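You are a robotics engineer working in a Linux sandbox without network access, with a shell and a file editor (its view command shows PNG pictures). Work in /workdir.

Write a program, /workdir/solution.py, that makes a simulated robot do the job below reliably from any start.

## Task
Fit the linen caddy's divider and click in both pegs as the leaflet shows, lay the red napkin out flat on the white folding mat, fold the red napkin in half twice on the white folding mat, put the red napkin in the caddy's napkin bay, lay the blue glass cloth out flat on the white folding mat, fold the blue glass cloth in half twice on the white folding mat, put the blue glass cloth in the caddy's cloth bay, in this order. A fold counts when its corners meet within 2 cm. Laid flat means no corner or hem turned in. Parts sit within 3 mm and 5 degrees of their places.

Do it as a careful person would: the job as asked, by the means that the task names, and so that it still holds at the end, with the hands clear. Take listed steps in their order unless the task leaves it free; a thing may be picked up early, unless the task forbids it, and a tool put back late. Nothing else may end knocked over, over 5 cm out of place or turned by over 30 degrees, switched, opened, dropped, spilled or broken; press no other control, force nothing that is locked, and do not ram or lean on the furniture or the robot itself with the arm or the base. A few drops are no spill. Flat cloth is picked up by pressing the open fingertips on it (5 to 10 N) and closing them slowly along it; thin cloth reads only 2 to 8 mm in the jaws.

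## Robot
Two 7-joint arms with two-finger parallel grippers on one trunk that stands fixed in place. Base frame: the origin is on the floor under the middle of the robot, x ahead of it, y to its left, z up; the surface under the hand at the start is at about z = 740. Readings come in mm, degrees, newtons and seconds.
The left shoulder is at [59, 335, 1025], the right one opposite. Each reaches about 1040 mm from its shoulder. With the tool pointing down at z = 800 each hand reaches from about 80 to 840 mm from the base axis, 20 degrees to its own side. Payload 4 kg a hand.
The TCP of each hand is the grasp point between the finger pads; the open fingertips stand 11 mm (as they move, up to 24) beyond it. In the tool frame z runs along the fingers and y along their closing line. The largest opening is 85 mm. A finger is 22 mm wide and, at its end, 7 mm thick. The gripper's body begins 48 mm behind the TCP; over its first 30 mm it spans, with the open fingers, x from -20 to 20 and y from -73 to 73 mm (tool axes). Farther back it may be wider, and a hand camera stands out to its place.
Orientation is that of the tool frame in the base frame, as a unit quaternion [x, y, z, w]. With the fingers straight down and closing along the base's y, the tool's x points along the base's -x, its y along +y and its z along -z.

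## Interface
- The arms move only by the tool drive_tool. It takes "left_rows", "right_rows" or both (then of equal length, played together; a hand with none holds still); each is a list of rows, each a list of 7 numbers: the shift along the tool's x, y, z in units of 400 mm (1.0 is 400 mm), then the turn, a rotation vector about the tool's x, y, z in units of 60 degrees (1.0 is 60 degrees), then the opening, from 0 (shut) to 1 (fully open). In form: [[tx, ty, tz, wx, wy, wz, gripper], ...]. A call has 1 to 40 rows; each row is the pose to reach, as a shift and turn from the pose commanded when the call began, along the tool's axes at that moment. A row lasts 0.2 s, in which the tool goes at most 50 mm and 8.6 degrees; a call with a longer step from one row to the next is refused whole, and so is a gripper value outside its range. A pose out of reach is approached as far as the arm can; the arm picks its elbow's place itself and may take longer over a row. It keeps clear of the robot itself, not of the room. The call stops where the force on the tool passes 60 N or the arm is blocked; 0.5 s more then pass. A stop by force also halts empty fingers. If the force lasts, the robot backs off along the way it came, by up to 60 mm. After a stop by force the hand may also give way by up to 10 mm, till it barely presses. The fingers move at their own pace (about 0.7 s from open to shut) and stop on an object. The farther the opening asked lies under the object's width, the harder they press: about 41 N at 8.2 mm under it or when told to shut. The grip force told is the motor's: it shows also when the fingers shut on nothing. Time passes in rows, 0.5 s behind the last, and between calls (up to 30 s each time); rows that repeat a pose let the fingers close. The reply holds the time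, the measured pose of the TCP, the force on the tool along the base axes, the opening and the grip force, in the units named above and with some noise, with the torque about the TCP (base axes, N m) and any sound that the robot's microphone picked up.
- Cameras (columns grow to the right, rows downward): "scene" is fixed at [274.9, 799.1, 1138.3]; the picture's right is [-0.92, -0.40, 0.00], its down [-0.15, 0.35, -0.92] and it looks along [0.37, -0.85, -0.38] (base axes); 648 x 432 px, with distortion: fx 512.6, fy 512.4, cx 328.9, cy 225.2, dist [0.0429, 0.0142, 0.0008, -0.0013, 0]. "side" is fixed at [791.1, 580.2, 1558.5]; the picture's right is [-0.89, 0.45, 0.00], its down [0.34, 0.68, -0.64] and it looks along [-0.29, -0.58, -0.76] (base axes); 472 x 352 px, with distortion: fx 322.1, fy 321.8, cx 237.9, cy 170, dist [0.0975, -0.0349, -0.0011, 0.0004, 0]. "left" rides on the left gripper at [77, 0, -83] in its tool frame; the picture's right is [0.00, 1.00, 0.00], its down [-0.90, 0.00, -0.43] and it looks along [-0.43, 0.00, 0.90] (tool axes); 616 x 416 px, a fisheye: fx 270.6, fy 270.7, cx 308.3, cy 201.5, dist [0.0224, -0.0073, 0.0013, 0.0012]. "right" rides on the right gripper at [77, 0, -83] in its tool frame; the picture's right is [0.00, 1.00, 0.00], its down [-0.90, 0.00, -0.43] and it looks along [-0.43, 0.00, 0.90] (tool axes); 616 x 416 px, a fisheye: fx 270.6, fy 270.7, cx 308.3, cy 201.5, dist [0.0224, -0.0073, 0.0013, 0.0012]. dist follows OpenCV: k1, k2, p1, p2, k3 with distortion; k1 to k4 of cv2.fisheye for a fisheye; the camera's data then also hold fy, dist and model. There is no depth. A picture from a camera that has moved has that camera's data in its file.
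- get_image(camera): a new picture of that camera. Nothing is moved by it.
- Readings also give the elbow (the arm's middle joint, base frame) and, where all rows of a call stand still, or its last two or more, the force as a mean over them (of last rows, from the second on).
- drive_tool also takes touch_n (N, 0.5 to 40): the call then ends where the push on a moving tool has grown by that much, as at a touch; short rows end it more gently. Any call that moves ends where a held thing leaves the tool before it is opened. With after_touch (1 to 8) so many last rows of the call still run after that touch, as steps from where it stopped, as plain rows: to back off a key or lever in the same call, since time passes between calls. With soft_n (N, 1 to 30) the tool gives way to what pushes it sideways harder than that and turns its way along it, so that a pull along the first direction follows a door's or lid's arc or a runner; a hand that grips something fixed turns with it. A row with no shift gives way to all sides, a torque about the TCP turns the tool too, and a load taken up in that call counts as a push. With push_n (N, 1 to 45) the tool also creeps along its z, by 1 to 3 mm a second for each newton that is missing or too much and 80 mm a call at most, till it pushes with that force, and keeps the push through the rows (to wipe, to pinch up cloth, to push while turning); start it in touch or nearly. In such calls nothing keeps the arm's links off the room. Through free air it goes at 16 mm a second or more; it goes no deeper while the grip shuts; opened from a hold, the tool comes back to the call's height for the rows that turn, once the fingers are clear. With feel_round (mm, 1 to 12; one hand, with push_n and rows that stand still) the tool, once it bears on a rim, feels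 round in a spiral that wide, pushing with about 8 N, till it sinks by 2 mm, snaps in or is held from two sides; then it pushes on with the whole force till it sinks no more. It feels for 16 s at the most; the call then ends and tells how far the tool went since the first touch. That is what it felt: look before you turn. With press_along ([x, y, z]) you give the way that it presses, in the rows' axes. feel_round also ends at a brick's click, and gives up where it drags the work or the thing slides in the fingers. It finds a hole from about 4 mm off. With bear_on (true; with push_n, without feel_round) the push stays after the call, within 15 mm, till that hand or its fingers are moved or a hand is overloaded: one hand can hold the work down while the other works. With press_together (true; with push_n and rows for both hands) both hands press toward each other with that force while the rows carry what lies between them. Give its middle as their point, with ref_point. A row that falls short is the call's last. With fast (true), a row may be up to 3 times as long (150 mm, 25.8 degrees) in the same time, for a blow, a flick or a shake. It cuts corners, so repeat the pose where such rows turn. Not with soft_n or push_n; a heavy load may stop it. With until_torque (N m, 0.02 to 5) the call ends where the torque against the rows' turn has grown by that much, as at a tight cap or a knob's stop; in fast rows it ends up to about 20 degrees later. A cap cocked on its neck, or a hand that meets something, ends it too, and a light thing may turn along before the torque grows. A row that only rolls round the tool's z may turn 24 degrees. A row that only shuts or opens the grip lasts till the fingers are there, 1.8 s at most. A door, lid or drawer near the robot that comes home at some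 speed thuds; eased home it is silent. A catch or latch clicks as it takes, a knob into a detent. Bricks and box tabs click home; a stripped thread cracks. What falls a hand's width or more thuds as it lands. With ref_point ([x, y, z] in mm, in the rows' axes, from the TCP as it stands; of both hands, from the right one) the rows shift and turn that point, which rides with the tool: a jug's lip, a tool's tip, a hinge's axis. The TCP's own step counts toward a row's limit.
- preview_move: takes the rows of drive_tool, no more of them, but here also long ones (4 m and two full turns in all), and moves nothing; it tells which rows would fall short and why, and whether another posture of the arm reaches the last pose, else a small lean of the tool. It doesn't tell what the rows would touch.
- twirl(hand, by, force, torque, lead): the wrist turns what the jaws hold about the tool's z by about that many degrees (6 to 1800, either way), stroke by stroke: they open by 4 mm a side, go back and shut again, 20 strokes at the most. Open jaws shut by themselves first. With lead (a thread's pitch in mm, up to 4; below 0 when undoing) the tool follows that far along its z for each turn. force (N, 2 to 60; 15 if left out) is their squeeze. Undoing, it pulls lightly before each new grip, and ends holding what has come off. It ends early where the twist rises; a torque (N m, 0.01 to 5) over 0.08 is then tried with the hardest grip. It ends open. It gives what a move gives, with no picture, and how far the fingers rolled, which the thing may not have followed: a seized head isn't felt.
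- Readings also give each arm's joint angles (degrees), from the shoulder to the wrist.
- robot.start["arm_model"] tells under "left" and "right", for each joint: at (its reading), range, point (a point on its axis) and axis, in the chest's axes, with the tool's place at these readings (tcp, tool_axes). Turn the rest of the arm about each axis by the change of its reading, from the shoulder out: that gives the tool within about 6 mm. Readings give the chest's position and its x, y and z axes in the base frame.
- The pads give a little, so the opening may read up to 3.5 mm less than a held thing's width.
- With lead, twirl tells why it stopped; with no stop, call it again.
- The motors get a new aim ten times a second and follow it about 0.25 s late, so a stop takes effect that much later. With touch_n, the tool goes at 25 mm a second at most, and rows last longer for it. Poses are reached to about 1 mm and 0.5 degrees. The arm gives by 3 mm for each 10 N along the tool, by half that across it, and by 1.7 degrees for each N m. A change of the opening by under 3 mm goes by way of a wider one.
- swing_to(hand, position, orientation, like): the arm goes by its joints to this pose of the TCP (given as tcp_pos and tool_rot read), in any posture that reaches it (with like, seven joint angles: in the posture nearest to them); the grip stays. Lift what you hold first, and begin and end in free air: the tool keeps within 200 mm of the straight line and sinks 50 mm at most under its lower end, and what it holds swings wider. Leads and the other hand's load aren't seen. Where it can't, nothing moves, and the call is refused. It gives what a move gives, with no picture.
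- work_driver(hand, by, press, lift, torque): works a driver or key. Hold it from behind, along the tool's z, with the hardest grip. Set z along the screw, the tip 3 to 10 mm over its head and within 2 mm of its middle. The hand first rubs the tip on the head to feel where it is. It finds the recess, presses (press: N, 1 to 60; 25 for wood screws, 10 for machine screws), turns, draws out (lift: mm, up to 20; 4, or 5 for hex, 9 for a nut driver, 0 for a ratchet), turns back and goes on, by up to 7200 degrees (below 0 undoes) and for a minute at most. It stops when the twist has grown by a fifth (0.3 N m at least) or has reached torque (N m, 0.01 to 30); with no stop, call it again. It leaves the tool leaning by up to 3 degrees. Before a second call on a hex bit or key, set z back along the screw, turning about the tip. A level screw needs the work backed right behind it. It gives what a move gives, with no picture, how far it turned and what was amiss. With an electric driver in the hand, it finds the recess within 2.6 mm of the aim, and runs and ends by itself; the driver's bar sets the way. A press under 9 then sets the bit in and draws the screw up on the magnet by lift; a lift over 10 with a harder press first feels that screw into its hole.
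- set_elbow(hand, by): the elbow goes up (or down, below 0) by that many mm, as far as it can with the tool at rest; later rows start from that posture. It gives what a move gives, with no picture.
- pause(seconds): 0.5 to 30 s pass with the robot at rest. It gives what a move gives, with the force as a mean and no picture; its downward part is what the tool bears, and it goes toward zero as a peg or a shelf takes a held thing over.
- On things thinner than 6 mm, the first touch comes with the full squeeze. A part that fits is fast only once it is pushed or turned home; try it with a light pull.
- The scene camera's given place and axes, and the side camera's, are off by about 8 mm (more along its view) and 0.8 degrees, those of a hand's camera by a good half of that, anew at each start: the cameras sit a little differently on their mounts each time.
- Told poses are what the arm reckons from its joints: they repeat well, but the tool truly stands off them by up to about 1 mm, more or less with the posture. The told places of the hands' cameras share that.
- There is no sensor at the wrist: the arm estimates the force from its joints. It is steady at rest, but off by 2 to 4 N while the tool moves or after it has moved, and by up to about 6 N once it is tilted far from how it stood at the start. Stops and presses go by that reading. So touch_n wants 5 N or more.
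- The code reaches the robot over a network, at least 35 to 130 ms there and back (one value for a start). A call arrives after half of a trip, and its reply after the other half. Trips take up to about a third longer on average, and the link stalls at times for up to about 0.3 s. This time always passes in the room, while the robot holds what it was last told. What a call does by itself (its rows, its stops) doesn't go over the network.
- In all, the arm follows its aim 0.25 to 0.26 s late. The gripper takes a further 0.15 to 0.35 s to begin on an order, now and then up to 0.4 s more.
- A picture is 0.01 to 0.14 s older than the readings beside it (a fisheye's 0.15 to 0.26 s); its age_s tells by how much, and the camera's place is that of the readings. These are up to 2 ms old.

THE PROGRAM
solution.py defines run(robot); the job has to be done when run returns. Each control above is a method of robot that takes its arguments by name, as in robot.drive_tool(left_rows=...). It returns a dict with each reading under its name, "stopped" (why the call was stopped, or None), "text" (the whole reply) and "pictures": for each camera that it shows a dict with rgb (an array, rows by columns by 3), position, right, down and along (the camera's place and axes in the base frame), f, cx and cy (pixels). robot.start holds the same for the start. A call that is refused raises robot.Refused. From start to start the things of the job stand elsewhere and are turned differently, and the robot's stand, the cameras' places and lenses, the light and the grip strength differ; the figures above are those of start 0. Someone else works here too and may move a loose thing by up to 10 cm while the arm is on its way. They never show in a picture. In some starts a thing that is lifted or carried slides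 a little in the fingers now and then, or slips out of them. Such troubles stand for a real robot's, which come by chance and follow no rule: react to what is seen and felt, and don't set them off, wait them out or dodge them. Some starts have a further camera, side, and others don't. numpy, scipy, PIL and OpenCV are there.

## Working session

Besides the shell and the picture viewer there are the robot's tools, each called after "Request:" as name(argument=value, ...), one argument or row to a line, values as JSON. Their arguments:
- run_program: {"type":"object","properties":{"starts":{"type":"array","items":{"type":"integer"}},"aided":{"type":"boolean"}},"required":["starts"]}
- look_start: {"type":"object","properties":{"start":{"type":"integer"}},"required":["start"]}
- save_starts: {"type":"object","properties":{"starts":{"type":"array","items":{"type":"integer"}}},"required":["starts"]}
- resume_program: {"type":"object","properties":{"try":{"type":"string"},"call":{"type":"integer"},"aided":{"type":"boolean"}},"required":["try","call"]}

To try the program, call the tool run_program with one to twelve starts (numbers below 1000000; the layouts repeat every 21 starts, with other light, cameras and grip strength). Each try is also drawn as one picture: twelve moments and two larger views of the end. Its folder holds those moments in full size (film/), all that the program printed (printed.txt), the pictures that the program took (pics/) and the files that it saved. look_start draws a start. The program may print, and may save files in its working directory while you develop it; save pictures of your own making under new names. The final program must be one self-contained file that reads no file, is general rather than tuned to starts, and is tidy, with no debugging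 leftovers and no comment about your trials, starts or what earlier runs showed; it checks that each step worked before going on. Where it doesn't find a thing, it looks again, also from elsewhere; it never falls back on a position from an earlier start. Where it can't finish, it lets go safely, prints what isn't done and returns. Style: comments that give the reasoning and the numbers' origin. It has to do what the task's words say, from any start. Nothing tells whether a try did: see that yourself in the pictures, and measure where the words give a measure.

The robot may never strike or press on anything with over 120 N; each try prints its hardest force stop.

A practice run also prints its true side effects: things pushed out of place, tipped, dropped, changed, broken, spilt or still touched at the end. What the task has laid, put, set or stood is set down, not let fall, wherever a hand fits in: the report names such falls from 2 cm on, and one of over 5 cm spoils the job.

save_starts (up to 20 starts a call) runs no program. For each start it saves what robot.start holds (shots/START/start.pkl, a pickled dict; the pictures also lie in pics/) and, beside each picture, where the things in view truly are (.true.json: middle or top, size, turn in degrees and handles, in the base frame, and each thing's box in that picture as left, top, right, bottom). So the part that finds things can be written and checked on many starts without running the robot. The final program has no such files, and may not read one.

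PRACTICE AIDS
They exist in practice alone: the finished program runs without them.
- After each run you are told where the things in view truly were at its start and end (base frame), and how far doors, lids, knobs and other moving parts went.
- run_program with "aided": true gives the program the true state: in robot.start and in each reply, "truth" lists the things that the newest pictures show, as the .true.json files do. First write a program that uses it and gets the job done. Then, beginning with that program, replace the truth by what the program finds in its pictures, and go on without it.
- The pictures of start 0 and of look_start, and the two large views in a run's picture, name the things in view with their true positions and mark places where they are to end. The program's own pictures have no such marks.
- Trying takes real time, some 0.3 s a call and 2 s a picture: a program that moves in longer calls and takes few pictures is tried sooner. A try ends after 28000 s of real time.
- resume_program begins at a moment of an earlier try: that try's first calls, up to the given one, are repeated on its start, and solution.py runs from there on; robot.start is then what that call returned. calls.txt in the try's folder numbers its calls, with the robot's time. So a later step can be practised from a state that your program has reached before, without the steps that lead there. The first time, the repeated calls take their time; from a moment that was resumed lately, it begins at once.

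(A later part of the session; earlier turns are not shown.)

```bash
cd /workdir; cat src/10_geometry.py src/20_motion.py
```

```text
import collections
import itertools

import numpy as np
import cv2
from scipy import ndimage, optimize
from scipy.spatial.transform import Rotation

HANDS = ('left', 'right')
UP = np.array([0.0, 0.0, 1.0])


# ---------------------------------------------------------------- geometry

def unit(v):
    v = np.asarray(v, float)
    return v / (np.linalg.norm(v, axis=-1, keepdims=True) + 1e-12)


def heading(degrees):
    """Level unit vector; 0 is straight ahead, 90 is the robot's left."""
    return np.array([np.cos(np.radians(degrees)), np.sin(np.radians(degrees)), 0.0])


def bearing(v):
    return float(np.degrees(np.arctan2(v[1], v[0])))


def wrap(degrees, period=360.0):
    return (degrees + period / 2) % period - period / 2


def at(point, z):
    return np.array([point[0], point[1], z], float)


def grid(*values):
    return np.stack(np.meshgrid(*values, indexing='ij'), -1).reshape(-1, len(values)).astype(float)


def length(v):
    return np.linalg.norm(v, axis=-1)


def angle(a, b):
    return np.degrees(np.arccos(np.clip((unit(a) * unit(b)).sum(-1), -1, 1)))


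def turn(axis, degrees):
    cross, radians = np.cross(np.eye(3), unit(axis)), np.radians(degrees)[..., None, None]
    return np.eye(3) + np.sin(radians) * cross + (1 - np.cos(radians)) * (cross @ cross)


def tool(yaw, lean=0.0):
    """Tool axes with the fingers down and the camera on the side `yaw`.

    `lean` swings the fingertips toward that side. It turns about the closing line, so both
    fingertips stay at one height."""
    return turn(UP, yaw) @ turn([0, 1, 0], -lean) @ np.diag([1.0, -1.0, -1.0])


def leaning(yaw, lean):
    """Like tool(), with the fingertips swung along a level vector whose length is in degrees."""
    return Rotation.from_rotvec(np.radians(np.cross(lean, UP))).as_matrix() @ tool(yaw)


def yaw_and_lean(axes):
    """The inverse of leaning()."""
    level = at(axes[:, 2], 0)
    lean = unit(level) * np.degrees(np.arctan2(np.linalg.norm(level), -axes[2, 2]))
    return bearing(Rotation.from_rotvec(np.radians(np.cross(UP, lean))).apply(axes[:, 0])), lean


def project(cam, points):
    """Pixels at which a camera shows points of the base frame."""
    d = np.asarray(points, float) - cam['position']
    x, y, z = d @ cam['right'], d @ cam['down'], d @ cam['along']
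    k = cam['dist']
    if cam['model'] == 'fisheye':
        r = np.hypot(x, y) + 1e-9
        t = np.arctan2(r, z)
        t2 = t * t
        s = t * (1 + t2 * (k[0] + t2 * (k[1] + t2 * (k[2] + t2 * k[3])))) / r
        u, v = x * s, y * s
    else:
        z = np.maximum(z, 1e-3)
        x, y = np.clip(x / z, -2, 2), np.clip(y / z, -2, 2)
        r2 = x * x + y * y
        s = 1 + r2 * (k[0] + r2 * (k[1] + r2 * k[4]))
        u = x * s + 2 * k[2] * x * y + k[3] * (r2 + 2 * x * x)
        v = y * s + k[2] * (r2 + 2 * y * y) + 2 * k[3] * x * y
    return np.stack([cam['f'] * u + cam['cx'], cam['fy'] * v + cam['cy']], -1)


def rays(cam, pixels):
    """Unit directions in the base frame along which pixels look."""
    pixels = np.asarray(pixels, float)
    flat = pixels.reshape(-1, 2)
    x, y = (flat[:, 0] - cam['cx']) / cam['f'], (flat[:, 1] - cam['cy']) / cam['fy']
    k = cam['dist']
    if cam['model'] == 'fisheye':
        r = np.hypot(x, y) + 1e-12
        t = r
        for _ in range(6):
            t2 = t * t
            t = r / (1 + t2 * (k[0] + t2 * (k[1] + t2 * (k[2] + t2 * k[3]))))
        d = np.stack([np.sin(t) * x / r, np.sin(t) * y / r, np.cos(t)], -1)
    else:
        q = cv2.undistortPoints(np.stack([x, y], -1)[:, None], np.eye(3), np.array(k, float))[:, 0]
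        d = unit(np.c_[q, np.ones(len(q))])
    return (d @ np.array([cam['right'], cam['down'], cam['along']])).reshape(*pixels.shape[:-1], 3)


def on_level(cam, pixels, z):
    """Where pixels meet the level plane at height z."""
    d = rays(cam, pixels)
    return cam['position'] + d * ((z - cam['position'][2]) / np.minimum(d[..., 2], -1e-3))[..., None]


# ---------------------------------------------------------------- arms

TIP = 23.5  # the fingertips' distance beyond the TCP at openings up to 40 mm
CAMERA = np.array([77.0, 0.0, -83.0])  # a hand camera's place in its tool frame


class Setback(Exception):
    """A step went wrong; the hands let go, and it is tried again from a new look."""


class Unreached(Setback):
    """An arm can't go the way that was asked."""


def clearance(place, axes, opening, obstacles):
    """The least distance from the hand to obstacles, given as (one end, other end, radius, top)."""
    gap = opening / 2
    sections = [(11, gap, TIP), (11, gap + 7, TIP), (11, gap + 8, 10), (12, gap + 9, 2), (12, gap + 10, -5), (16, gap + 18, -12),
                (18, gap + 22, -20), (19, gap + 27, -33), (20, gap + 32, -48), (20, 0, -48), (38, 45, -78), (38, 0, -78)]
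    points = np.array([(a * x, b * y, z) for x, y, z in sections for a in (-1, 1) for b in (-1, 1)]
                      + [CAMERA + (x, y, z) for x in (-14, 14) for y in (-20, 20) for z in (-14, 14)])
    points = points @ np.swapaxes(axes, -1, -2) + place[..., None, :]
    least = np.full(place.shape[:-1], np.inf)
    for one, other, radius, top in obstacles:
        line, offsets = (other - one)[:2], (points - one)[..., :2]
        share = np.clip(offsets @ line / (line @ line + 1e-9), 0, 1)
        beside = length(offsets - share[..., None] * line) - radius
        least = np.minimum(least, np.maximum(beside, points[..., 2] - top).min(-1))
    return least


class ArmModel:
    """The joint chain of robot.start['arm_model'], used to judge reach and to name postures."""

    def __init__(self, model, chest, chest_axes):
        axes = np.array(chest_axes, float).T
        self.points = np.array(model['point']) @ axes.T + chest
        self.axes = unit(np.array(model['axis']) @ axes.T)
        self.rest = np.array(model['at'], float)
        self.limits = np.array(model['range'], float)
        self.tcp = axes @ model['tcp'] + chest
        self.tool = axes @ np.array(model['tool_axes']).T
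        self.shoulder = at(self.points[0], self.points[1][2])
        self.upper = np.linalg.norm(self.points[3] - self.points[1])
        self.fore = np.linalg.norm(self.points[5] - self.points[3])
        self.hand = np.linalg.norm(self.tcp - self.points[5])

    def forward(self, angles):
        """Tool place, tool axes and Jacobian (mm and radians) at these joint angles."""
        rot, shift, points, axes = np.eye(3), np.zeros(3), [], []
        steps = Rotation.from_rotvec(self.axes * np.radians(angles - self.rest)[:, None]).as_matrix()
        for point, axis, step in zip(self.points, self.axes, steps):
            points.append(rot @ point + shift)
            axes.append(rot @ axis)
            shift = shift + rot @ (point - step @ point)
            rot = rot @ step
        tcp = rot @ self.tcp + shift
        return tcp, rot @ self.tool, np.r_[np.cross(axes, tcp - np.array(points)).T, np.array(axes).T]

    def posture(self, place, axes):
        """Elbow-up joint angles for a pose: the posture with the most room to every joint limit."""
        way = bearing(place - self.hand * axes[:, 2] - self.shoulder)
        angles = np.array([way * self.axes[0][2], 40.0, 0.0, 80.0, 0.0, 50.0, 0.0])
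        weight = np.array([1, 1, 1, 300, 300, 300.0])
        for _ in range(60):
            tcp, rot, jacobian = self.forward(angles)
            miss = np.r_[place - tcp, Rotation.from_matrix(axes @ rot.T).as_rotvec()] * weight
            if np.linalg.norm(miss) < 0.5:
                break
            jacobian = jacobian * weight[:, None]
            jacobian[:, 2] = 0  # the upper arm doesn't roll, which keeps the elbow on top
            step = np.degrees(jacobian.T @ np.linalg.solve(jacobian @ jacobian.T + 400 * np.eye(6), miss))
            angles = np.clip(angles + step * min(1, 25 / np.abs(step).max()), *self.limits.T)
        return angles

    def elbow(self, wrist):
        """Where the elbow is when it stays on top."""
        span, line = length(wrist - self.shoulder)[..., None], unit(wrist - self.shoulder)
        along = np.clip((self.upper ** 2 - self.fore ** 2 + span ** 2) / (2 * span), -self.upper, self.upper)
        return self.shoulder + along * line + np.sqrt(self.upper ** 2 - along ** 2) * unit(UP - line[..., 2:] * line)

    def wrist(self, place, axes):
        """The wrist's place and the angles of its three joints, the first of them without its sign."""
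        wrist = place - self.hand * axes[..., 2]
        forearm = wrist - self.elbow(wrist)
        hinge = np.cross(axes[..., 2], forearm)
        return (wrist, angle(hinge, np.cross(wrist - self.shoulder, UP)), angle(forearm, axes[..., 2]),
                np.degrees(np.arctan2((hinge * axes[..., 0]).sum(-1), (hinge * axes[..., 1]).sum(-1))))

    def slack(self, place, axes):
        """How comfortably poses are reached, in mm (a degree counts as 3 mm); below 0 they aren't."""
        wrist, twist, bend, roll = self.wrist(place, axes)
        span, trunk = length(wrist - self.shoulder), np.hypot(wrist[..., 0], np.maximum(wrist[..., 2] - self.shoulder[2], 0))
        ahead = ((self.elbow(wrist) - self.shoulder) * unit((wrist - self.shoulder) * [1, 1, 0])).sum(-1)
        # The elbow's limit of 145 degrees leaves a span of 245 mm, an upright upper arm and a straight
        # wrist are singular, and the two roll joints end at 175 degrees.
        return np.minimum.reduce([self.upper + self.fore - 10 - span, span - 265, trunk - 200, ahead - 50, 3 * (112 - bend),
                                  3 * (bend - 20), 3 * (160 - np.abs(roll)), 3 * (120 - twist)])

    def balls(self, place, axes):
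        """The arm at a pose as balls (x, y, z, radius): fingers, knuckles, camera, hand and links."""
        hand = np.array([(0, 20, 10, 14), (0, -20, 10, 14), (0, 32, -35, 22), (0, -32, -35, 22), (*CAMERA, 25)]
                        + [(0, 0, -z, 45) for z in range(100, 311, 70)], float)
        hand[:, :3] = hand[:, :3] @ axes.T + place
        elbow = self.elbow(hand[-1, :3])
        links = np.r_[np.linspace(hand[-1, :3], elbow, 6), np.linspace(elbow, self.shoulder, 7)]
        return np.r_[hand, np.insert(links, 3, 48, axis=1)]

    def outward(self, place):
        return unit(at(np.asarray(place) - self.shoulder, 0))

    def unwound(self, yaw, place):
        """A yaw as the last joint has to reach it: its dead zone is with the camera toward the shoulder."""
        way = bearing(self.outward(place))
        return way + wrap(yaw - way)

    def eased(self, points, axes, ahead=0.0):
        """These axes, leaned as little as it takes to bring the spot `ahead` of the TCP to all of the points."""
        leans = np.arange(-48, 49, 4.0)
        turned = turn(np.cross(self.outward(points[-1]), UP), leans) @ axes
        slack = np.min([self.slack(point - ahead * turned[..., 2], turned) for point in points], 0)
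        return turned[np.argmax(np.minimum(slack, 5) - 0.2 * np.abs(leans))]

    def easy(self, point, yaw, ahead=0.0, liked=0.0):
        """The pose nearest to upright that brings the spot `ahead` of the TCP to a point with room to spare."""
        def pose(lean):
            axes = leaning(yaw, lean * self.outward(point))
            return point - ahead * axes[:, 2], axes
        return pose(max(np.arange(-45, 66, 3.0), key=lambda a: min(self.slack(*pose(a)), 25) - 0.1 * abs(a - liked)))


class Robot:
    """The robot's controls in terms of poses in the base frame; openings are in mm."""

    FULL = 85.0

    def __init__(self, robot):
        self.api = robot
        self.state = dict(robot.start)
        chest = np.array(self.state['chest position'], float)
        self.arm = {h: ArmModel(self.state['arm_model'][h], chest, self.state['chest axes']) for h in HANDS}
        self.asked = {h: min(self.FULL, self.opening(h)) for h in HANDS}
        self.empty = {h: 0.0 for h in HANDS}  # what the jaws read when shut on nothing

    def place(self, hand):
        return np.array(self.state[hand + '_tcp_pos'], float)

    def axes(self, hand):
        return Rotation.from_quat(self.state[hand + '_tool_rot']).as_matrix()

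    def opening(self, hand):
        return float(self.state[hand + '_opening'])

    def force(self, hand):
        return np.array(self.state[hand + '_contact_force'], float)

    def tips(self, hand):
        return self.place(hand) + TIP * self.axes(hand)[:, 2]

    def holding(self, hand, least=0.45):
        """Cloth that is about to slide out adds 0.7 mm to what empty jaws read, a whole layer 1.5 mm."""
        return self.asked[hand] == 0 and self.opening(hand) > self.empty[hand] + least

    def gap(self, left, right):
        """The room between the two arms at these poses."""
        a, b = self.arm['left'].balls(*left[:2]), self.arm['right'].balls(*right[:2])
        return (length(a[:, None, :3] - b[:, :3]) - a[:, 3:] - b[:, 3]).min()

    def note(self, reply):
        self.state.update(reply)
        return reply

    def pause(self, seconds):
        return self.note(self.api.pause(seconds=seconds))

    def raise_elbows(self, hands):
        """Turns of the tool swing the elbow out, and then the wrist runs into its limits. True if one had to rise."""
        sunk = {h: self.arm[h].elbow(self.place(h) - self.arm[h].hand * self.axes(h)[:, 2])[2] - self.state[h + '_elbow'][2] for h in hands}
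        for hand in hands:
            if sunk[hand] > 20:
                t0 = self.state['time_s']  #DEV
                self.note(self.api.set_elbow(hand=hand, by=float(sunk[hand])))
                print('   elbow', hand, round(sunk[hand]), 'dt %.1f' % (self.state['time_s'] - t0), np.round(self.state[hand + '_joint angles']).astype(int).tolist())  #DEV
        return max(sunk.values()) > 20

    def picture(self, camera):
        return self.note(self.api.get_image(camera=camera))['pictures'][camera]

    def rows(self, paths):
        """drive_tool's rows for lists of (place, axes, opening), for one hand or both together."""
        rows = {}
        for hand, path in paths.items():
            place, axes = self.place(hand), self.axes(hand)
            rows[hand + '_rows'] = [[*(axes.T @ (p - place) / 400).tolist(),
                                     *(np.degrees(Rotation.from_matrix(axes.T @ r).as_rotvec()) / 60).tolist(),
                                     float(np.clip((width or 0) / self.FULL, 0, 1))] for p, r, width in path]
        return rows

    def reaches(self, paths):
        """Whether the robot itself finds that these poses can be passed in turn."""
        reply = self.api.preview_move(**self.rows(paths))
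        if 'every row is in reach' not in reply['text']: print('  PREVIEW', reply['text'][:260].replace('\n', ' | '))  #DEV
        return 'every row is in reach' in reply['text']

    def drive(self, paths, **options):
        reply = self.note(self.api.drive_tool(**self.rows(paths), **options))
        self.asked.update({hand: path[-1][2] for hand, path in paths.items()})
        reply['short'] = any('out of reach' in key for key in reply)
        if reply['short']: print('SHORT', [(k, v) for k, v in reply.items() if 'out of reach' in k], {h[0]: np.round(reply[h + '_joint angles']).astype(int).tolist() for h in paths})  #DEV
        return reply

    @staticmethod
    def between(start, goal, count, arm=None):
        """Rows from one pose to the next. The yaw goes the short way, or as the last joint of `arm` allows."""
        (yaw0, lean0), (yaw1, lean1) = yaw_and_lean(start[1]), yaw_and_lean(goal[1])
        if arm is None or abs(wrap(yaw1 - yaw0)) < 30:
            yaw1 = yaw0 + wrap(yaw1 - yaw0)
        else:
            yaw0, yaw1 = arm.unwound(yaw0, start[0]), arm.unwound(yaw1, goal[0])
        return [(start[0] + (goal[0] - start[0]) * s, leaning(yaw0 + (yaw1 - yaw0) * s, lean0 + (lean1 - lean0) * s),
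                 goal[2]) for s in np.arange(1, count + 1) / count]

    @staticmethod
    def longest_row(start, rows, step):
        """The longest of these rows as a share of what a row may be (8.6 degrees, less a margin)."""
        return max(max(np.linalg.norm(b[0] - a[0]) / step, np.degrees(Rotation.from_matrix(a[1].T @ b[1]).magnitude()) / 8.2)
                   for a, b in zip([start] + rows, rows))

    def go(self, ways, step=45.0, rest=0, **options):
        """Move through waypoints (place, axes, opening) on straight lines; None keeps a value.

        Two hands pass their waypoints together. `rest` rows stand still at the end."""
        now = {h: self.pose(h) for h in ways}
        legs = []
        for leg in zip(*ways.values()):
            now = {h: tuple(old if new is None else new for old, new in zip(now[h], point))
                   for h, point in zip(ways, leg)}
            legs.append(now)
        raised = False
        while True:
            now = first = {h: self.pose(h) for h in ways}
            rows = []
            for index, goals in enumerate(legs):
                count = 1
                while True:
                    part = {h: self.between(now[h], goals[h], count) for h in ways}
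                    excess = max(self.longest_row(now[h], part[h], step) for h in ways)
                    if excess <= 1:
                        break
                    count = int(np.ceil(count * excess))
                rows += [(index, {h: part[h][k] for h in ways}) for k in range(count)]
                now = goals
            rows += rows[-1:] * rest
            # A call has 40 rows at most, and a turn vector is unique only below 180 degrees.
            count = next((k for k, (_, row) in enumerate(rows[:40]) if any(
                Rotation.from_matrix(first[h][1].T @ row[h][1]).magnitude() > np.radians(170) for h in ways)), 40)
            held = [h for h in HANDS if self.holding(h)]
            reply = self.drive({h: [row[h] for _, row in rows[:count]] for h in ways}, **options)
            if 'left the tool' in (reply['stopped'] or ''):
                # Cloth that only brushed the fingers ends a call too, so it is the jaws that tell.
                self.pause(0.7)
                if any(self.asked[h] == 0 and not self.holding(h) for h in held):
                    raise Setback('it slid from the fingers')
                print('  (left the tool, going on)')  #DEV
            elif reply['stopped'] and 'touch_n' not in options:
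                raise Setback(reply['stopped'])
            elif reply['short'] and any(length(self.place(h) - legs[-1][h][0]) > 6 for h in ways):
                if raised or not self.raise_elbows(ways):
                    raise Unreached('a pose is out of reach')
                raised = True
            elif count >= len(rows) or reply['stopped'] or reply['short']:
                return reply
            reached = min(range(len(rows[:count])), key=lambda k: sum(
                length(rows[k][1][h][0] - self.place(h)) + 100 * np.linalg.norm(rows[k][1][h][1] - self.axes(h)) for h in ways))
            legs = legs[rows[min(reached + 1, len(rows) - 1)][0]:]

    def move(self, hand, place=None, axes=None, opening=None, **options):
        place = None if place is None else np.asarray(place, float)
        return self.go({hand: [(place, axes, opening)]}, **options)

    def pose(self, hand):
        return self.place(hand), self.axes(hand), self.asked[hand]

    def route(self, hand, goal, level):
        """Waypoints up to a level, across and down to a goal, leaned as little as the arm's reach demands."""
        arm, start = self.arm[hand], self.pose(hand)
        goal = tuple(old if new is None else new for old, new in zip(start, goal))
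        first, last = ((at(place, max(place[2], level)), axes, opening) for place, axes, opening in (start, goal))
        return [(place, arm.eased([place], axes), opening)
                for place, axes, opening in [first] + self.between(first, last, 5, arm)] + [goal]

    def travel(self, goals, rest=0, level=880.0):
        """Take hands to poses (place, axes, opening) over the top of everything on the table."""
        routes = {h: self.route(h, goal, level) for h, goal in goals.items()}
        orders = [[tuple(routes)]] + [[HANDS[:1], HANDS[1:]], [HANDS[1:], HANDS[:1]]] * (len(routes) == 2)

        def room(order):
            now, least = {h: self.pose(h) for h in HANDS}, 35
            for hands, k in itertools.product(order, range(7)):
                now.update({h: routes[h][k] for h in hands})
                least = min(least, self.gap(now['left'], now['right']))
            return least

        try:
            if any(self.wound(h) for h in routes):
                raise Unreached('an arm is wound up')
            for hands in max(orders, key=room):
                self.go({h: routes[h] for h in hands}, rest=rest)
            return
        except Setback as trouble:
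            print('travel:', trouble)  #DEV
            if not isinstance(trouble, Unreached):
                raise
        # The straight way leads past a joint's end or the other arm, so each arm goes by its joints.
        for hand, route in routes.items():
            if self.place(hand)[2] < level:
                self.drive({hand: [(self.place(hand) + rise * UP, *self.pose(hand)[1:]) for rise in (40, 80, 120)]})
        for hand, route in routes.items():
            if not self.swing(hand, at(route[-2][0], max(route[-2][0][2], level + 60)), route[-2][1]):
                raise Setback('the %s arm finds no way' % hand)
        self.go({h: route[-1:] for h, route in routes.items()}, rest=rest)

    def wound(self, hand):
        """Whether the shoulder or the wrist has flipped over, which leaves their joints little room."""
        return np.abs(self.state[hand + '_joint angles'])[[0, 2, 4]].max() > 125

    def parked(self, hand):
        """A pose out to the hand's own side, clear of everything that the other arm does."""
        side = 1 if hand == 'left' else -1
        return np.array([470.0, side * 530, 960]), tool(side * 20, 10), None

    def viewing(self, hand, target, height, yaws=None, back=0.0):
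        """A pose whose camera looks at a target from `height`, from as little behind it as the arm allows."""
        arm = self.arm[hand]
        way = bearing(arm.outward(target))
        options = []
        for yaw in way + np.arange(-90, 91, 30) if yaws is None else yaws:
            for behind in back + np.arange(0, 1.1 * height, 20):
                # At a lean of 17 degrees, straight down lies in the middle of the picture's free part.
                axes = tool(yaw, 17 + np.degrees(np.arctan2(behind, height)))
                place = target + height * UP - behind * heading(yaw) - axes @ CAMERA
                options.append((min(arm.slack(place, axes), 20) - 0.05 * behind - 0.02 * abs(wrap(yaw - way)), place, axes))
        return (*max(options, key=lambda option: option[0])[1:], self.FULL)

    def push(self, hand, force, **options):
        """Push straight down from where the hand is."""
        return self.drive({hand: [self.pose(hand)] * 3}, push_n=force,
                          press_along=(self.axes(hand).T @ -UP).tolist(), **options)

    def swing(self, hand, place, axes):
        """Go by the joints into the elbow-up posture; False if the robot finds no way."""
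        try:
            self.note(self.api.swing_to(hand=hand, position=[float(v) for v in place],
                                        orientation=Rotation.from_matrix(axes).as_quat().tolist(),
                                        like=self.arm[hand].posture(np.asarray(place, float), axes).tolist()))
        except self.api.Refused as e:
            print('swing refused', e)  #DEV
            return False
        return True
```

```bash
cd /workdir; cat src/70_outline.py src/75_hands.py
```

```text
# ---------------------------------------------------------------- seeing cloth

CLOTH_SIDES = {'red': np.array([290.0, 290.0]), 'blue': np.array([263.0, 303.0])}  # measured lying flat

Vertex = collections.namedtuple('Vertex', 'index point inward angle')


class Outline:
    """A cloth's outline from above: points 2 mm apart, counter-clockwise."""

    def __init__(self, rim, whole):
        self.whole = whole
        flat = rim[:, :2].astype(np.float32)
        if cv2.contourArea(flat, oriented=True) < 0:
            rim = rim[::-1]
        run = np.r_[0, np.cumsum(length(np.diff(rim, axis=0, append=rim[:1])))]
        self.rim = np.stack([np.interp(np.arange(0, run[-1], 2), run[:-1], values, period=run[-1]) for values in rim.T], -1)
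        self.area = cv2.contourArea(flat)
        box = cv2.boxPoints(cv2.minAreaRect(flat))
        self.box = np.insert(box if cv2.contourArea(box, oriented=True) > 0 else box[::-1], 2, rim[0, 2], axis=1).astype(float)
        self.middle = self.box.mean(0)

    def vertices(self):
        """The convex bends of the outline, judged over 24 mm each way."""
        before, after = (np.roll(self.rim, shift, 0) - self.rim for shift in (12, -12))
        angles = np.where(np.cross(after, before)[:, 2] > 0, angle(before, after), 180)
        return [Vertex(k, self.rim[k], unit(unit(before[k]) + unit(after[k])), angles[k])
                for k in np.flatnonzero((angles == ndimage.minimum_filter1d(angles, 21, mode='wrap')) & (angles < 150))]

    def stretch(self, first, last):
        return np.roll(self.rim, -first, 0)[:(last - first) % len(self.rim) + 1]

    def waviness(self, first, last):
        """How far the outline between two of its points strays from the straight line."""
        part = self.stretch(first, last)
        return length(np.cross(part - part[0], unit(part[-1] - part[0]))).max()

    def corners(self):
        """The four corners of a flat cloth, and how far short of each it ends.

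        A corner is where its two hems would meet. Hems bow by 10 mm, so each is followed only near
        the corner, yet beyond the 25 mm that a pinched tip spoils."""
        def meeting(one, other):
            lines = []
            for part in (one, other):
                dx, dy, x, y = cv2.fitLine(part[:, :2].astype(np.float32), cv2.DIST_HUBER, 2, 0.01, 0.01).ravel()
                lines.append((dy, -dx, dx * y - dy * x))
            meet = np.cross(*lines)
            return at(meet / (meet[2] + 1e-9), self.box[0, 2])

        found = []
        for corner in self.box:
            rim = np.roll(self.rim, -int(length(self.rim - corner).argmin()), 0)
            point = meeting(rim[14:48], rim[-48:-14])
            found.append(point if length(point - corner) < 45 and angle(rim[40] - rim[14], rim[-40] - rim[-14]) < 115 else corner)
        return np.array(found), np.array([length(self.rim - corner).min() for corner in found])

    def nearest(self, point):
        return int(length(self.rim - point).argmin())


def outline_in(cam, colour, centre, allowed, z=MAT_TOP + 2):
    """The largest patch of a colour where `allowed` holds, or None if it is too small for a cloth."""
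    view = TopView(cam, centre, 330, z)
    patch = ((np.nan_to_num(shown(cam, colour, view.grid)) > 0.5) & allowed(view.grid)).astype(np.uint8)
    # The glass cloth's white stripes are 6 mm wide.
    patch = cv2.morphologyEx(patch, cv2.MORPH_CLOSE, cv2.getStructuringElement(cv2.MORPH_ELLIPSE, (13, 13)))
    patch = cv2.morphologyEx(patch, cv2.MORPH_OPEN, np.ones((3, 3)))
    rim = max(cv2.findContours(patch, cv2.RETR_EXTERNAL, cv2.CHAIN_APPROX_NONE)[0], key=cv2.contourArea, default=None)
    if rim is None or cv2.contourArea(rim) < 4000:
        return None
    columns, rows = rim[:, 0].T
    whole = ndimage.binary_erosion(view.seen, iterations=4)[rows, columns].all()
    return Outline(ndimage.gaussian_filter1d(view.points(rim[:, 0]), 1.5, axis=0, mode='wrap'), whole)


def see_cloth(bench, colour, around):
    """The cloth's outline from straight above. It is sought around a point first, then all over the table."""
    bot = bench.bot

    def on_table(points):
        # The floor tiles, which are red too, show beyond the table's edge, 25 mm before the mat.
        x, y, _ = np.moveaxis((points - bench.mat) @ bench.mat_axes, -1, 0)
        for p in MASKS: x = np.where(length((points - p)[..., :2]) < 22, 999, x)  #DEV
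        return (x > -MAT_HALF[0] - 22) & (x < 330) & (bench.caddy.local(points)[..., 1] < 95)

    for target in [around] + [bench.on_mat(x, y) for x, y in ((0, -350), (0, 0), (30, 290), (50, -620))]:
        for height in (420, 470, 500):
            hand = 'right' if target[1] < 130 else 'left'
            other = HANDS[hand == 'left']
            bot.travel({hand: bot.viewing(hand, target, height), other: bot.parked(other)}, rest=2)
            cam = bench.eyes.look(hand)
            outline = outline_in(cam, colour, target, on_table)
            sketch(bench, colour, cam, outline, target)  #DEV
            if outline is None:
                break
            if outline.whole and length((outline.middle - target)[:2]) < 130:
                return outline
            target = outline.middle
        else:
            return outline
    raise Setback('the %s cloth is not to be seen' % colour)


# ---------------------------------------------------------------- handling cloth

# A point of a hand's course. `tips` are places for the fingertips' lowest point, all with the same
# tool axes. The fingers close along `way`. `pitch` puts the wrist ahead along the way and `roll` to
# the left of it; each degree that reach takes from the pitch costs `firm`.
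Station = collections.namedtuple('Station', 'tips way pitch firm opening roll', defaults=(0, 0))
# A pinch: the outer finger lands `outside` an edge and the inner one `width` mm farther `inward`.
# Of that width the outer finger covers `sweep`. It is lower by `drop`, which lets it scrape the mat.
Grip = collections.namedtuple('Grip', 'edge inward width outside sweep drop')

WIPE = 38.0
LEANS = np.arange(-44, 45, 4.0)


def edge_grip(bench, edge, inward, width, outside=6, drop=2.2):
    """A pinch on the cloth's edge. The wider it is, the better it holds and the more it kinks the cloth.

    The inner finger holds the cloth still and the outer one sweeps, but only as far as the mat's
    edge if it lands beside the mat: it would catch on that step."""
    steps = np.arange(0, width + 1, 2.0)
    ends = edge + (steps[:, None, None] - outside) * inward + np.outer([-11, 11], np.cross(UP, inward))
    inside = (MAT_HALF - np.abs((ends - bench.mat) @ bench.mat_axes)[..., :2]).min(2).max(1)
    catches = inside[0] < 2 and inside.max() > -2
    return Grip(edge, inward, width, outside, steps[np.argmax(inside > -4)] if catches else width, drop)


def anchor(grip):
    """Where the fingers meet."""
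    return grip.edge + (grip.sweep - grip.outside) * grip.inward


def pinch_station(bench, grip):
    outer, inner = (grip.edge + (along - grip.outside) * grip.inward for along in (0, grip.width))
    drop = grip.drop + bench.floor(inner) - bench.floor(outer)
    return Station([at((outer + inner) / 2, bench.floor(outer))], grip.inward, -np.degrees(drop / grip.width), 4, grip.width)


def release_station(tips, way, pitch=15, wipe=WIPE):
    """Pinched cloth stands upright in the jaws; pitched ahead, it falls forward when they open."""
    return Station([tips, tips + wipe * way], way, pitch, 0.6, 16)


def hand_options(bench, hand, course, facing, liked):
    """For each lean about the closing line that the hand may grip with: its cost and the poses along a course.

    `liked` is the lean of a grip that is already made. A pinch that is still to make has to be about
    upright, since a leaning fingertip scrapes the mat with one corner only."""
    arm, every = bench.bot.arm[hand], np.arange(len(LEANS))
    gripping = LEANS if liked is None else np.full(len(LEANS), liked)
    total, chosen, wound = (0.3 * np.abs(gripping) + np.interp(course[0].opening, (35, 45), (0.07, 0.025)) * gripping ** 2) * (liked is None), [], None
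    for tips, way, pitch, firm, opening, roll in course:
        # Only in free air may the hand roll otherwise than wished.
        changes, rolls = grid(np.arange(-60, 61, 5) if firm < 1 else [0],
                              roll + np.arange(-45, 46, 15) if firm < 0.3 else [roll]).T
        axes = turn(np.cross(UP, way), pitch + changes) @ tool(bearing(way) + 90 * facing, LEANS[:, None] - facing * rolls)
        offsets = -TIP * axes[..., 2] + (np.abs(axes[..., 2, :2]) @ [11, opening / 2 + 4])[..., None] * UP
        cost = firm * np.abs(changes) + 0.12 * np.abs(rolls - roll)
        for point in tips:
            cost = cost + np.interp(arm.slack(point + offsets, axes), (-300, 6, 60), (900, 1, 0))
            if point[2] < CADDY_FLOOR + 70:
                cost = cost + 8 * np.maximum(4 - clearance(point + offsets, axes, opening, bench.obstacles()), 0)
        # A change of lean twists the cloth in the jaws, and the last joint can't pass from one of its ends to the other.
        twist = np.abs(LEANS - gripping[:, None])[..., None]
        cost = cost + (1e3 * twist if firm >= 1 else firm * (0.2 * twist + 0.012 * twist ** 2))
        last_joint = arm.wrist(tips[0] + offsets, axes)[3]
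        if wound is not None:
            cost = cost + np.maximum(np.abs(last_joint - wound[:, None, None]) - 100, 0)
        if not chosen and liked is not None:
            cost = cost + 1e3 * (every[:, None] != every)[..., None]
        best = np.unravel_index(cost.reshape(len(LEANS), -1).argmin(1), last_joint.shape)
        total, wound = total + cost[(every, *best)], last_joint[best]
        chosen.append([(tips[0] + offset, rot, None) for offset, rot in zip(offsets[best], axes[best])])
    return list(zip(total, zip(*chosen)))


def plan(bench, courses, facings=None, leans=None):
    """The cheapest poses along one or two hands' courses that keep the arms apart, and their cost.

    A facing is 1 for the camera left of the way and -1 for right."""
    options = [sorted((option for facing in ((1, -1) if facings is None else facings[hand])
                       for option in hand_options(bench, hand, course, facing, leans[hand] if leans else None)),
                      key=lambda option: option[0])[:20] for hand, course in courses.items()]
    for choice in sorted(itertools.product(*options), key=lambda choice: sum(cost for cost, _ in choice)):
        poses = {hand: list(option[1]) for hand, option in zip(courses, choice)}
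        if len(poses) == 1 or all(bench.bot.gap(*pair) > 28 for pair in zip(poses['left'], poses['right'])):
            return sum(cost for cost, _ in choice), poses
    return np.inf, None


def lean_of(axes):
    return np.degrees(np.arcsin(axes[2, 0]))


def facing_of(axes, way):
    return 1 if np.cross(way, axes[:, 0])[2] > 0 else -1


def facing_away(grips):
    """Facings that keep two hands' cameras on their outer sides."""
    middle = np.mean([anchor(grip) for grip in grips.values()], 0)
    return {h: (1 if np.cross(grip.inward, anchor(grip) - middle)[2] > 0 else -1,) for h, grip in grips.items()}


def hover(bench, grips, poses):
    """Go above the first poses of the courses, and tell whether the robot finds all of them in reach."""
    bot = bench.bot
    for hand in set(HANDS) - set(grips):
        bench.alone(HANDS[hand == 'left'])
    bot.travel({h: (poses[h][0][0] + 35 * UP, poses[h][0][1], grip.width) for h, grip in grips.items()}, rest=2)
    bot.raise_elbows(grips)
    joints(bench, 'hover')  #DEV
    return bot.reaches(poses)


def first_in_reach(bench, options):
    """Hover for the cheapest of (cost, grips, poses, ...) that the robot can carry out, and return it."""
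    for option in sorted(options, key=lambda option: option[0])[:4]:
        if option[0] < 150 and hover(bench, *option[1:3]):
            return option
    raise Setback('the arms would not reach')


def pinch(bench, grips, poses, tries=3):
    """Press the open fingertips down and close them slowly, then lift a little to see that they hold."""
    bot = bench.bot
    for attempt in range(tries):
        # A miss has pushed the edge in, so the next try is wider on that side.
        widths = {h: min(grip.width + P['wider'] * attempt, bot.FULL) for h, grip in grips.items()}
        sweeps = {h: (2 * grip.sweep / grip.width - 1) * grip.inward for h, grip in grips.items()}
        bot.go({h: [(poses[h][0][0] + 0.4 * (widths[h] - grip.width) * sweeps[h] + rise * UP, poses[h][0][1], widths[h])
                    for rise in (22, 22, 22, 4)[0 if attempt else 2:]] for h, grip in grips.items()}, step=30, rest=1)
        first = dict(widths)  #DEV
        for _ in range(3):
            # A row that only shuts would last till the fingers are there, hence the 0.3 mm to and fro.
            widths = {h: bot.opening(h) for h in grips}
            shares = np.r_[0, 0, np.linspace(0, 1, 3 + int(max(widths.values()) / 5)), 1]
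            if not bot.drive({h: [(bot.place(h) + 0.42 * widths[h] * share * sweeps[h] + 0.3 * (k % 2) * grip.inward,
                                   bot.axes(h), widths[h] * (1 - share)) for k, share in enumerate(shares)]
                              for h, grip in grips.items()}, push_n=P['press'])['stopped']:
                break
        # The first 4 mm only take the push off, which lets the jaws finish closing.
        bot.drive({h: [(bot.place(h) + rise * UP + (rise - 4) / 2 * sweeps[h], bot.axes(h), 0) for rise in (4, 5, 12, 19, 19)] for h in grips})
        print('  pinched', [(h[0], 'W%d' % first[h], 'lean%d' % lean_of(bot.axes(h)), bot.opening(h)) for h in grips], in_jaws(bench, grips))  #DEV
        grips = {h: grip for h, grip in grips.items() if not bot.holding(h, 1.15)}
        if not grips:
            return
    raise Setback('the fingers missed the cloth')


def room_ahead(bench, place, axes, opening, way, wanted):
    """How much of a wanted way a hand can go before it comes within 3 mm of the caddy or the holder."""
    steps = np.arange(0, wanted + 1, 2.0)
    blocked = clearance(place + steps[:, None] * way, axes, opening, bench.obstacles()) < 3
    return steps[max(blocked.argmax() - 1, 0)] if blocked.any() else wanted


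def release(bench, ways, wipe=WIPE):
    """Open while moving on, so that the rear finger stays behind the cloth and then strokes it down."""
    bot = bench.bot
    starts = {h: bot.place(h) for h in ways}
    room = {h: room_ahead(bench, starts[h], bot.axes(h), 16, way, wipe) for h, way in ways.items()}
    bot.drive({h: [(starts[h] + min(ahead, room[h]) * way, bot.axes(h), 16) for ahead in (0, 1, 3, 5, 6, 6)] for h, way in ways.items()})
    bot.go({h: [(starts[h] + room[h] * way + rise * UP, None, None) for rise in (0, 30)] for h, way in ways.items()}, step=12)


def stroke(bench, strokes):
    """Sweep shut fingertips along just over the cloth; they turn down what stands up or is turned in on top.

    `strokes` gives each hand's start and end for the fingertips' lowest point."""
    bot, ways = bench.bot, {}
    for hand, (start, end) in strokes.items():
        axes, way = bot.arm[hand].eased([start, end], bot.axes(hand), TIP), unit(end - start)
        place = start - TIP * axes[:, 2] + np.abs(axes[2, :2]) @ [11, 7] * UP
        last = place + room_ahead(bench, place, axes, 0, way, length(end - start)) * way
        ways[hand] = [(point, axes, 0) for point in (place + 30 * UP, place + 20 * UP, place, last, last + 30 * UP)]
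    bot.go({h: way[:3] for h, way in ways.items()}, step=25, rest=1)
    bot.go({h: way[3:] for h, way in ways.items()}, step=12)


def stroke_once(bench, start, end):
    """A stroke by whichever hand is better placed."""
    course = [Station([start, end], unit(end - start), 0, 0.5)]
    _, poses = min((plan(bench, {hand: course}, leans={hand: 0}) for hand in HANDS), key=lambda option: option[0])
    (hand, ((place, axes, _),)), = poses.items()
    bench.bot.travel({hand: (place + 30 * UP, axes, 0), HANDS[hand == 'left']: bench.bot.parked(HANDS[hand == 'left'])})
    stroke(bench, {hand: (start, end)})


def drag(bench, hand):
    """Let the cloth hang from one hand and lay it out toward the right, so that a corner trails on the mat."""
    bot = bench.bot
    start, end = bench.on_mat(10, 135), bench.on_mat(P['drag_x'], -215)
    way = unit(end - start)
    # The longest hang is the diagonal, 420 mm.
    course = [Station([start + (end - start) * share + rise * UP], way, 10, 0.1)
              for share, rise in ((0, 420), (0.05, 330), (0.45, 150), (0.86, 45))]
    poses = plan(bench, {hand: course + [release_station(end + 6 * UP, way, 25)]}, leans={hand: 0})[1][hand]
    bot.travel({hand: poses[0]}, rest=2, level=1020)
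    bot.raise_elbows([hand])
    bot.go({hand: poses[1:]}, step=35)
    head = bot.tips(hand)
    release(bench, {hand: way})
    return head, way


def put_down(bench):
    """After a setback: lay down whatever cloth is still held, and lift the hands clear."""
    bot = bench.bot
    high = [h for h in HANDS if bot.holding(h) and bot.tips(h)[2] > CADDY_RIM][-1:]
    free = [h for h in HANDS if h not in high]
    try:
        bot.go({h: [(None, None, max(bot.asked[h], 30))] * 3 for h in free})
        bot.travel({h: bot.parked(h) for h in free})
        for hand in high:
            drag(bench, hand)
    except Setback as trouble:
        print('  put_down:', trouble)  #DEV
        # The plain way: down as far as the hand gets, and open there.
        for hand in HANDS:
            if bot.holding(hand):
                place, axes, _ = bot.pose(hand)
                level = CADDY_RIM + 60 if clearance(at(place, MAT_TOP + 45), axes, 30, bench.obstacles()) < 5 else MAT_TOP + 45
                bot.drive({hand: bot.between(bot.pose(hand), (at(place, level), axes, 0), 14)})
            bot.drive({hand: [(bot.place(hand) + rise * UP, bot.axes(hand), 40) for rise in (0, 0, 0, 30, 60)]})
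```

```bash
cd /workdir; cat src/80_cloth.py; 
```

```text
# ---------------------------------------------------------------- laying flat

SIDE = {'left': 1, 'right': -1}
STROKE_LEVEL = MAT_TOP + 3.5  # just over one layer


def lifting_courses(bench, grips):
    """From two pinches straight up, then round and over until the cloth hangs across the mat."""
    tips = {h: anchor(grip) - 4 * grip.inward for h, grip in grips.items()}
    line, middle = tips['left'] - tips['right'], (tips['left'] + tips['right']) / 2
    swing, courses = wrap(bearing(bench.mat_axes[:, 1]) - bearing(line)), {}
    for hand, grip in grips.items():
        # The closing line turns the short way until it is square to the line between the hands.
        square = unit(np.cross(line, UP))
        ahead = 1 if square @ grip.inward > 0 else -1
        courses[hand] = [pinch_station(bench, grip), Station([at(tips[hand], MAT_TOP + 90)], grip.inward, 0, 0.19)] + [
            Station([at(middle + moved * (bench.mat - middle) + SIDE[hand] * turn(UP, swung * swing) @ line / 2, MAT_TOP + rise)],
                    ahead * turn(UP, swung * swing) @ square, 0, 0.1, 0, 28 * SIDE[hand] * ahead)
            for moved, swung, rise in ((0.3, 0, 200), (0.7, 0.2, 290), (1, 0.6, 320), (1, 1, 320))]
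    return courses


def flip_side(grips):
    """1 if the cloth turns over when it is laid away from the robot, -1 if toward it."""
    line = grips['left'].edge - grips['right'].edge
    return np.sign(sum(np.cross(grip.inward, line)[2] for grip in grips.values()))


def pair_plan(bench, grips):
    """Which hand takes which of two grips: cost, grips and poses by hand."""
    best = np.inf, None, None
    for one, other in (grips, grips[::-1]):
        line, taken = one.edge - other.edge, {'left': one, 'right': other}
        # From a pinch at the cloth's side the hands swing round the way that takes the cloth's body ahead.
        if unit(line) @ bench.mat_axes[:, 1] > (-0.4 if flip_side(taken) > 0 else 0.5):
            # Cameras that face each other need 230 mm between the hands.
            cost, poses = plan(bench, lifting_courses(bench, taken), None if length(line) > 280 else facing_away(taken))
            if cost < best[0]:
                best = cost, taken, poses
    return best


def stretch(bench, longest):
    """Move the hands apart until the cloth between them is taut. Returns their span."""
    bot, across, zero = bench.bot, bench.mat_axes[:, 1], None
    while True:
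        span = length(bot.tips('left') - bot.tips('right')) + 10
        bot.go({h: [(bot.place(h) + SIDE[h] * 5 * across, None, None)] for h in HANDS})
        pull = (bot.force('right') - bot.force('left')) @ across / 2
        # The force reading shifts by a few newtons whenever the arms start to move, so the first step sets its zero.
        zero = pull if zero is None else zero
        print(' %.0f:%.1f' % (span, pull - zero), end='')  #DEV
        if not all(bot.holding(h) for h in HANDS):
            raise Setback('the cloth slid from the fingers')
        if pull - zero > 3 or span > longest:
            return span - 1.2 * (pull - zero) - 2


def curtain(end, way, span, hang):
    """Courses that lay a curtain down along a way. The hem touches first, and from then on it is dragged."""
    courses = {}
    for hand in HANDS:
        outward = SIDE[hand] * np.cross(UP, way) * np.sign(way[0])
        side, last = np.sign(np.cross(way, outward)[2]), end + span / 2 * outward
        # A corner is let go along its diagonal and well pitched, else its tip keeps standing up.
        courses[hand] = [Station([last - back * way + rise * UP], way, 12, 0.1, 0, 28 * side) for back, rise in (
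            (hang + 40, hang + 30), (hang + 22, hang - 5), (hang - 45, hang - 50), (110, 100))] + [
            Station([last - 45 * way + 30 * UP], turn(UP, 30 * side) @ way, 28, 0.25),
            release_station(last + 4 * UP, turn(UP, 45 * side) @ way, 28, wipe=10)]
    return courses


def lay_plan(bench, axes, sign, span, hang, ahead, aside):
    """Cost, poses and last stations of a lay away from the robot (sign 1) or toward it, for hands that stand in `axes`."""
    x, y, _ = bench.mat_axes.T
    courses = curtain(bench.mat + sign * ahead * x + aside * y, sign * x, span, hang)
    cost, poses = plan(bench, courses, {h: (facing_of(axes[h], sign * x),) for h in HANDS}, {h: 0 for h in HANDS})
    return cost, poses, {h: courses[h][-1] for h in HANDS}


def spread(bench, grips, poses, size, odds, flip):
    """Lift the cloth by two pinches, pull it taut between them and lay it out on the mat, turned over if `flip`."""
    bot = bench.bot
    pinch(bench, grips, poses)
    jaw_pictures(bench, HANDS, 'lay')  #DEV
    # A clean tip reads 2.4 mm at the most and takes 6 mm from the span; a kinked one takes more.
    held = sum(np.interp(bot.opening(h), (2.2, 3), (6, 16)) for h in HANDS)
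    odds = {h: odds[h] if bot.opening(h) < 4.5 else min(odds[h], 0.5) for h in HANDS}
    bot.go({h: poses[h][1:] for h in HANDS}, step=40, rest=1)
    bot.raise_elbows(HANDS)
    span = stretch(bench, length(size))
    bot.picture('scene'); cloth_probe(bench, 'hanging span %.0f' % span)  #DEV
    misses = np.abs(span + held - size)
    print('  held %.0f misses' % held, misses)  #DEV
    # The left hand stays 145 mm from the mat's middle at most, which leaves room beside the caddy.
    if misses.min() < 28:
        hang = size[1 - misses.argmin()] - held / 2
        ahead, aside = (hang - held / 2) / 2, min(0, 145 - (span + held) / 2)
    elif span > size.max():
        hang, ahead, aside = 230, 90, 135 - span / 2
    else:
        # The hem below the likelier corner comes to lie near the mat's middle.
        hang, ahead, aside = size.max(), 130, min((odds['right'] - odds['left']) * span / 3, 115 - span / 2)
    options = []
    for sign in (1, -1):
        cost, poses, ends = lay_plan(bench, {h: bot.axes(h) for h in HANDS}, sign, span, hang, ahead, aside)
        options.append((cost + (100 if flip else 0) * (sign != flip_side(grips)), sign * bench.mat_axes[:, 0], poses, ends))
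    print('  lays', [(round(bearing(o[1])), np.round(o[0]).item()) for o in options], 'flip to', flip_side(grips), flip)  #DEV
    for cost, way, poses, ends in sorted(options, key=lambda option: option[0]):
        if cost < 300 and bot.reaches(poses):
            break
    else:
        raise Setback('the arms would not reach')
    bot.go({h: poses[h][:1] for h in HANDS}, step=35, rest=3)
    bot.go({h: poses[h][1:] for h in HANDS}, step=30)
    heads = [(bot.tips(h), 0.95 if misses.min() < 12 else odds[h]) for h in HANDS]
    cloth_probe(bench, 'down ' + in_jaws(bench, HANDS)); joints(bench)  #DEV
    release(bench, {h: end.way for h, end in ends.items()}, wipe=10)
    return heads, way


def corner_odds(outline, trail):
    """The outline's vertices with the chance that each is a corner of the cloth.

    A crease meets a hem at 90 degrees or more, so a sharper vertex is a corner unless a pinch made
    it. What trails last behind the hands hung lowest, and that is always a corner."""
    vertices, odds = outline.vertices(), []
    for vertex in vertices:
        chance = np.interp(vertex.angle, (95, 115, 150), (0.8, 0.3, 0.05))
        if trail is not None:
            heads, way = trail
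            if vertex.point @ way < (outline.rim @ way).min() + 12:
                chance = max(chance, np.interp(vertex.angle, (110, 150), (0.95, 0.5)))
            for head, was in heads:
                if length((vertex.point - head)[:2]) < 45:
                    chance = was * np.interp(vertex.angle, (115, 150), (1, 0.5))
        odds.append(chance)
    return vertices, odds


def promising_pairs(outline, size, trail):
    """Pairs of vertices for the two hands, as (promise, vertices, their odds of being corners)."""
    pairs = []
    for (a, p), (b, q) in itertools.combinations(zip(*corner_odds(outline, trail)), 2):
        apart = length(a.point - b.point)
        if apart < 105:
            continue
        match = np.interp(min(np.abs(apart + 4 - size)), (14, 35), (1, 0))
        straight = min(outline.waviness(a.index, b.index), outline.waviness(b.index, a.index)) < 16
        # Two neighbouring corners end the search. A corner and a point of its hem bring a neighbour to light.
        neighbours = 0 if apart > size.max() + 20 else 0.35 + 0.4 * match + 0.25 * match * straight
        ending = max(p * q, 0.5 * match * max(p, q)) * neighbours
        opening = max(p, q) * (0.2 + 0.2 * straight + 0.1 * min(apart / 200, 1)) * (apart < size.max() + 20)
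        # Taking the same two points again would change little.
        again = trail is not None and all(any(length((v.point - head)[:2]) < 50 for head, _ in trail[0]) for v in (a, b))
        pairs.append(((ending + (1 - ending) * opening) * (0.25 if again else 1), (a, b), (p, q)))
    return pairs


def vertex_grip(bench, vertex, chance, veer):
    """A fold springs out of the narrow pinch that suits a corner."""
    width = np.interp(chance, (0.5, 0.8, 0.9), (52, 42, P['tipW']))
    return edge_grip(bench, vertex.point, turn(UP, veer) @ vertex.inward, width, 9, width * np.radians(3))


def drag_by_an_edge(bench, outline, trail, missed):
    """Drag the cloth over the mat by its likeliest corner."""
    options = []
    for vertex, chance in zip(*corner_odds(outline, trail)):
        for hand, veer in itertools.product(HANDS, (0, -30, 30)):
            grip = vertex_grip(bench, vertex, chance, veer)
            cost, poses = plan(bench, {hand: [pinch_station(bench, grip)]})
            cost += 0.1 * abs(veer) + 25 * (hand == 'left') + 40 * (1 - chance)
            options.append((cost + 30 * sum(length(vertex.point - point) < 25 for point in missed), {hand: grip}, poses, chance))
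    _, grips, poses, chance = first_in_reach(bench, options)
    mark(bench, 'drag', list(grips.values()), [chance])  #DEV
    missed += [grip.edge for grip in grips.values()]
    pinch(bench, grips, poses)
    head, way = drag(bench, *grips)
    return [(head, chance)], way


def sides_to_flip(outline, corners, raised):
    """Like promising_pairs(), for a cloth that lies nearly flat.

    A tip that stands up is pinched without harm and comes out flat, while it would be dragged
    under if it trailed. So the side with such tips is the one to take."""
    vertices = []
    for corner in corners:
        inward = unit(corners.mean(0) - corner)
        near = outline.rim[length(np.cross(outline.rim - corner, inward)) < 11]
        vertices.append(Vertex(0, corner + ((near - corner) @ inward).min() * inward, inward, 90))
    standing = [any(length((corner - point)[:2]) < 60 for point in raised) for corner in corners]
    return [(0.7 + 0.15 * (standing[k - 1] + standing[k]), (vertices[k - 1], vertices[k]), (0.95, 0.95)) for k in range(4)]


def spread_once(bench, outline, size, pairs, trail, missed, flip):
    """The most promising move that the arms can make. Returns where the hands let go, and their way.

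    `missed` lists the points where a move has failed since the cloth last changed."""
    best = -np.inf, None
    pairs = [(promise * 0.6 ** sum(length(v.point - point) < 25 for v in pair for point in missed), pair, odds)
             for promise, pair, odds in pairs if length((outline.middle - bench.mat)[:2]) < 200]
    for promise, pair, odds in sorted(pairs, key=lambda pair: -pair[0])[:6]:
        for veers in [(0, 0)] + list(itertools.product((25, -25), repeat=2)):
            if promise - 0.05 * any(veers) <= max(best[0], 0.12):
                break
            grips = [vertex_grip(bench, *choice) for choice in zip(pair, odds, veers)]
            cost, taken, poses = pair_plan(bench, grips)
            merit = promise - 0.05 * any(veers) - max(cost - 25, 0) / 150
            if cost < 80 and merit > best[0] and flip:
                axes = {h: poses[h][-1][1] for h in HANDS}
                merit -= np.clip(lay_plan(bench, axes, flip_side(taken), size.mean() - 12, size.mean(), 135, 0)[0] - 25, 0, 90) / 150
            if cost < 80 and merit > best[0]:
                best = merit, (taken, poses, size, dict(zip(HANDS, odds if taken['left'] is grips[0] else odds[::-1])), flip)
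    if best[1] is None:
        return drag_by_an_edge(bench, outline, trail, missed)
    mark(bench, 'pair %.2f' % best[0], list(best[1][0].values()), list(best[1][3].values()))  #DEV
    missed += [grip.edge for grip in best[1][0].values()]
    if not hover(bench, *best[1][:2]):
        raise Setback('the arms would not reach')
    return spread(bench, *best[1])


def flatness(outline, size):
    """None unless the cloth lies open; else its corners, how far short of each it ends, and whether its hems lie well."""
    if outline.area < 0.85 * size.prod():
        return None
    corners, gaps = outline.corners()
    ends = [outline.nearest(corner) for corner in corners]
    waves = max(outline.waviness(ends[k - 1], ends[k]) for k in range(4))
    sides = length(corners - np.roll(corners, 1, 0))
    short = min((np.tile(wanted, 2) - sides for wanted in (size, size[::-1])), key=lambda short: np.abs(short).sum()).max()
    print('  flat? gaps', gaps, 'waves %.0f short %.0f area %.2f' % (waves, short, outline.area / size.prod()))  #DEV
    if gaps.max() > 45 or waves > 35 or short > 45:
        return None
    # A hem that is turned in takes 20 mm or more from the outline, and a blunt corner some of that too.
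    return corners, gaps, max(waves - 4, short) < 16 + max(gaps.max() - 10, 0) and outline.area > 0.955 * size.prod()


def lay_flat(bench, colour, around):
    """Returns the flat cloth's outline."""
    size, trail, missed, raised, stroked = CLOTH_SIDES[colour], None, [], [], False
    for _ in range(ROUNDS):
        outline = see_cloth(bench, colour, around)
        around = outline.middle
        corners, gaps, smooth = flatness(outline, size) or (None, None, False)
        # A tip that stands upright falls 9 mm short of its corner, one that is turned in 12 mm or more.
        blunt = corners is not None and gaps.max() > (10.5 if stroked else 9)
        if smooth and not blunt and np.all(np.abs((corners - bench.mat) @ bench.mat_axes)[:, :2] < MAT_HALF + 10):
            return outline
        if bench.bot.state['time_s'] > P['until']: break  #DEV
        try:
            if smooth and blunt and not stroked:
                stroked = True
                for corner, gap in zip(corners, gaps):
                    if gap > 9:
                        outward = unit(corner - corners.mean(0))
                        print(' STROKE', (corner - bench.mat)[:2], gap)  #DEV
                        stroke_once(bench, *(at(corner + along * outward, STROKE_LEVEL) for along in (-2 * gap - 25, 8)))
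                        raised.append(corner)
            else:
                pairs = promising_pairs(outline, size, trail) if corners is None else sides_to_flip(outline, corners, raised)
                # What a stroke doesn't open is turned under, and comes to the top when the cloth is turned over.
                trail = spread_once(bench, outline, size, pairs, trail, missed, blunt or (corners is not None and not smooth))
                around, missed, raised, stroked = bench.mat, [], [], False
        except Setback as trouble:
            print('Laying out the %s cloth: %s.' % (colour, trouble))
            if any(bench.bot.tips(h)[2] > CADDY_RIM + 30 and bench.bot.asked[h] == 0 for h in HANDS):
                trail, missed, around = None, [], bench.mat
            put_down(bench)
    raise Setback("the %s cloth won't lie flat" % colour)
```

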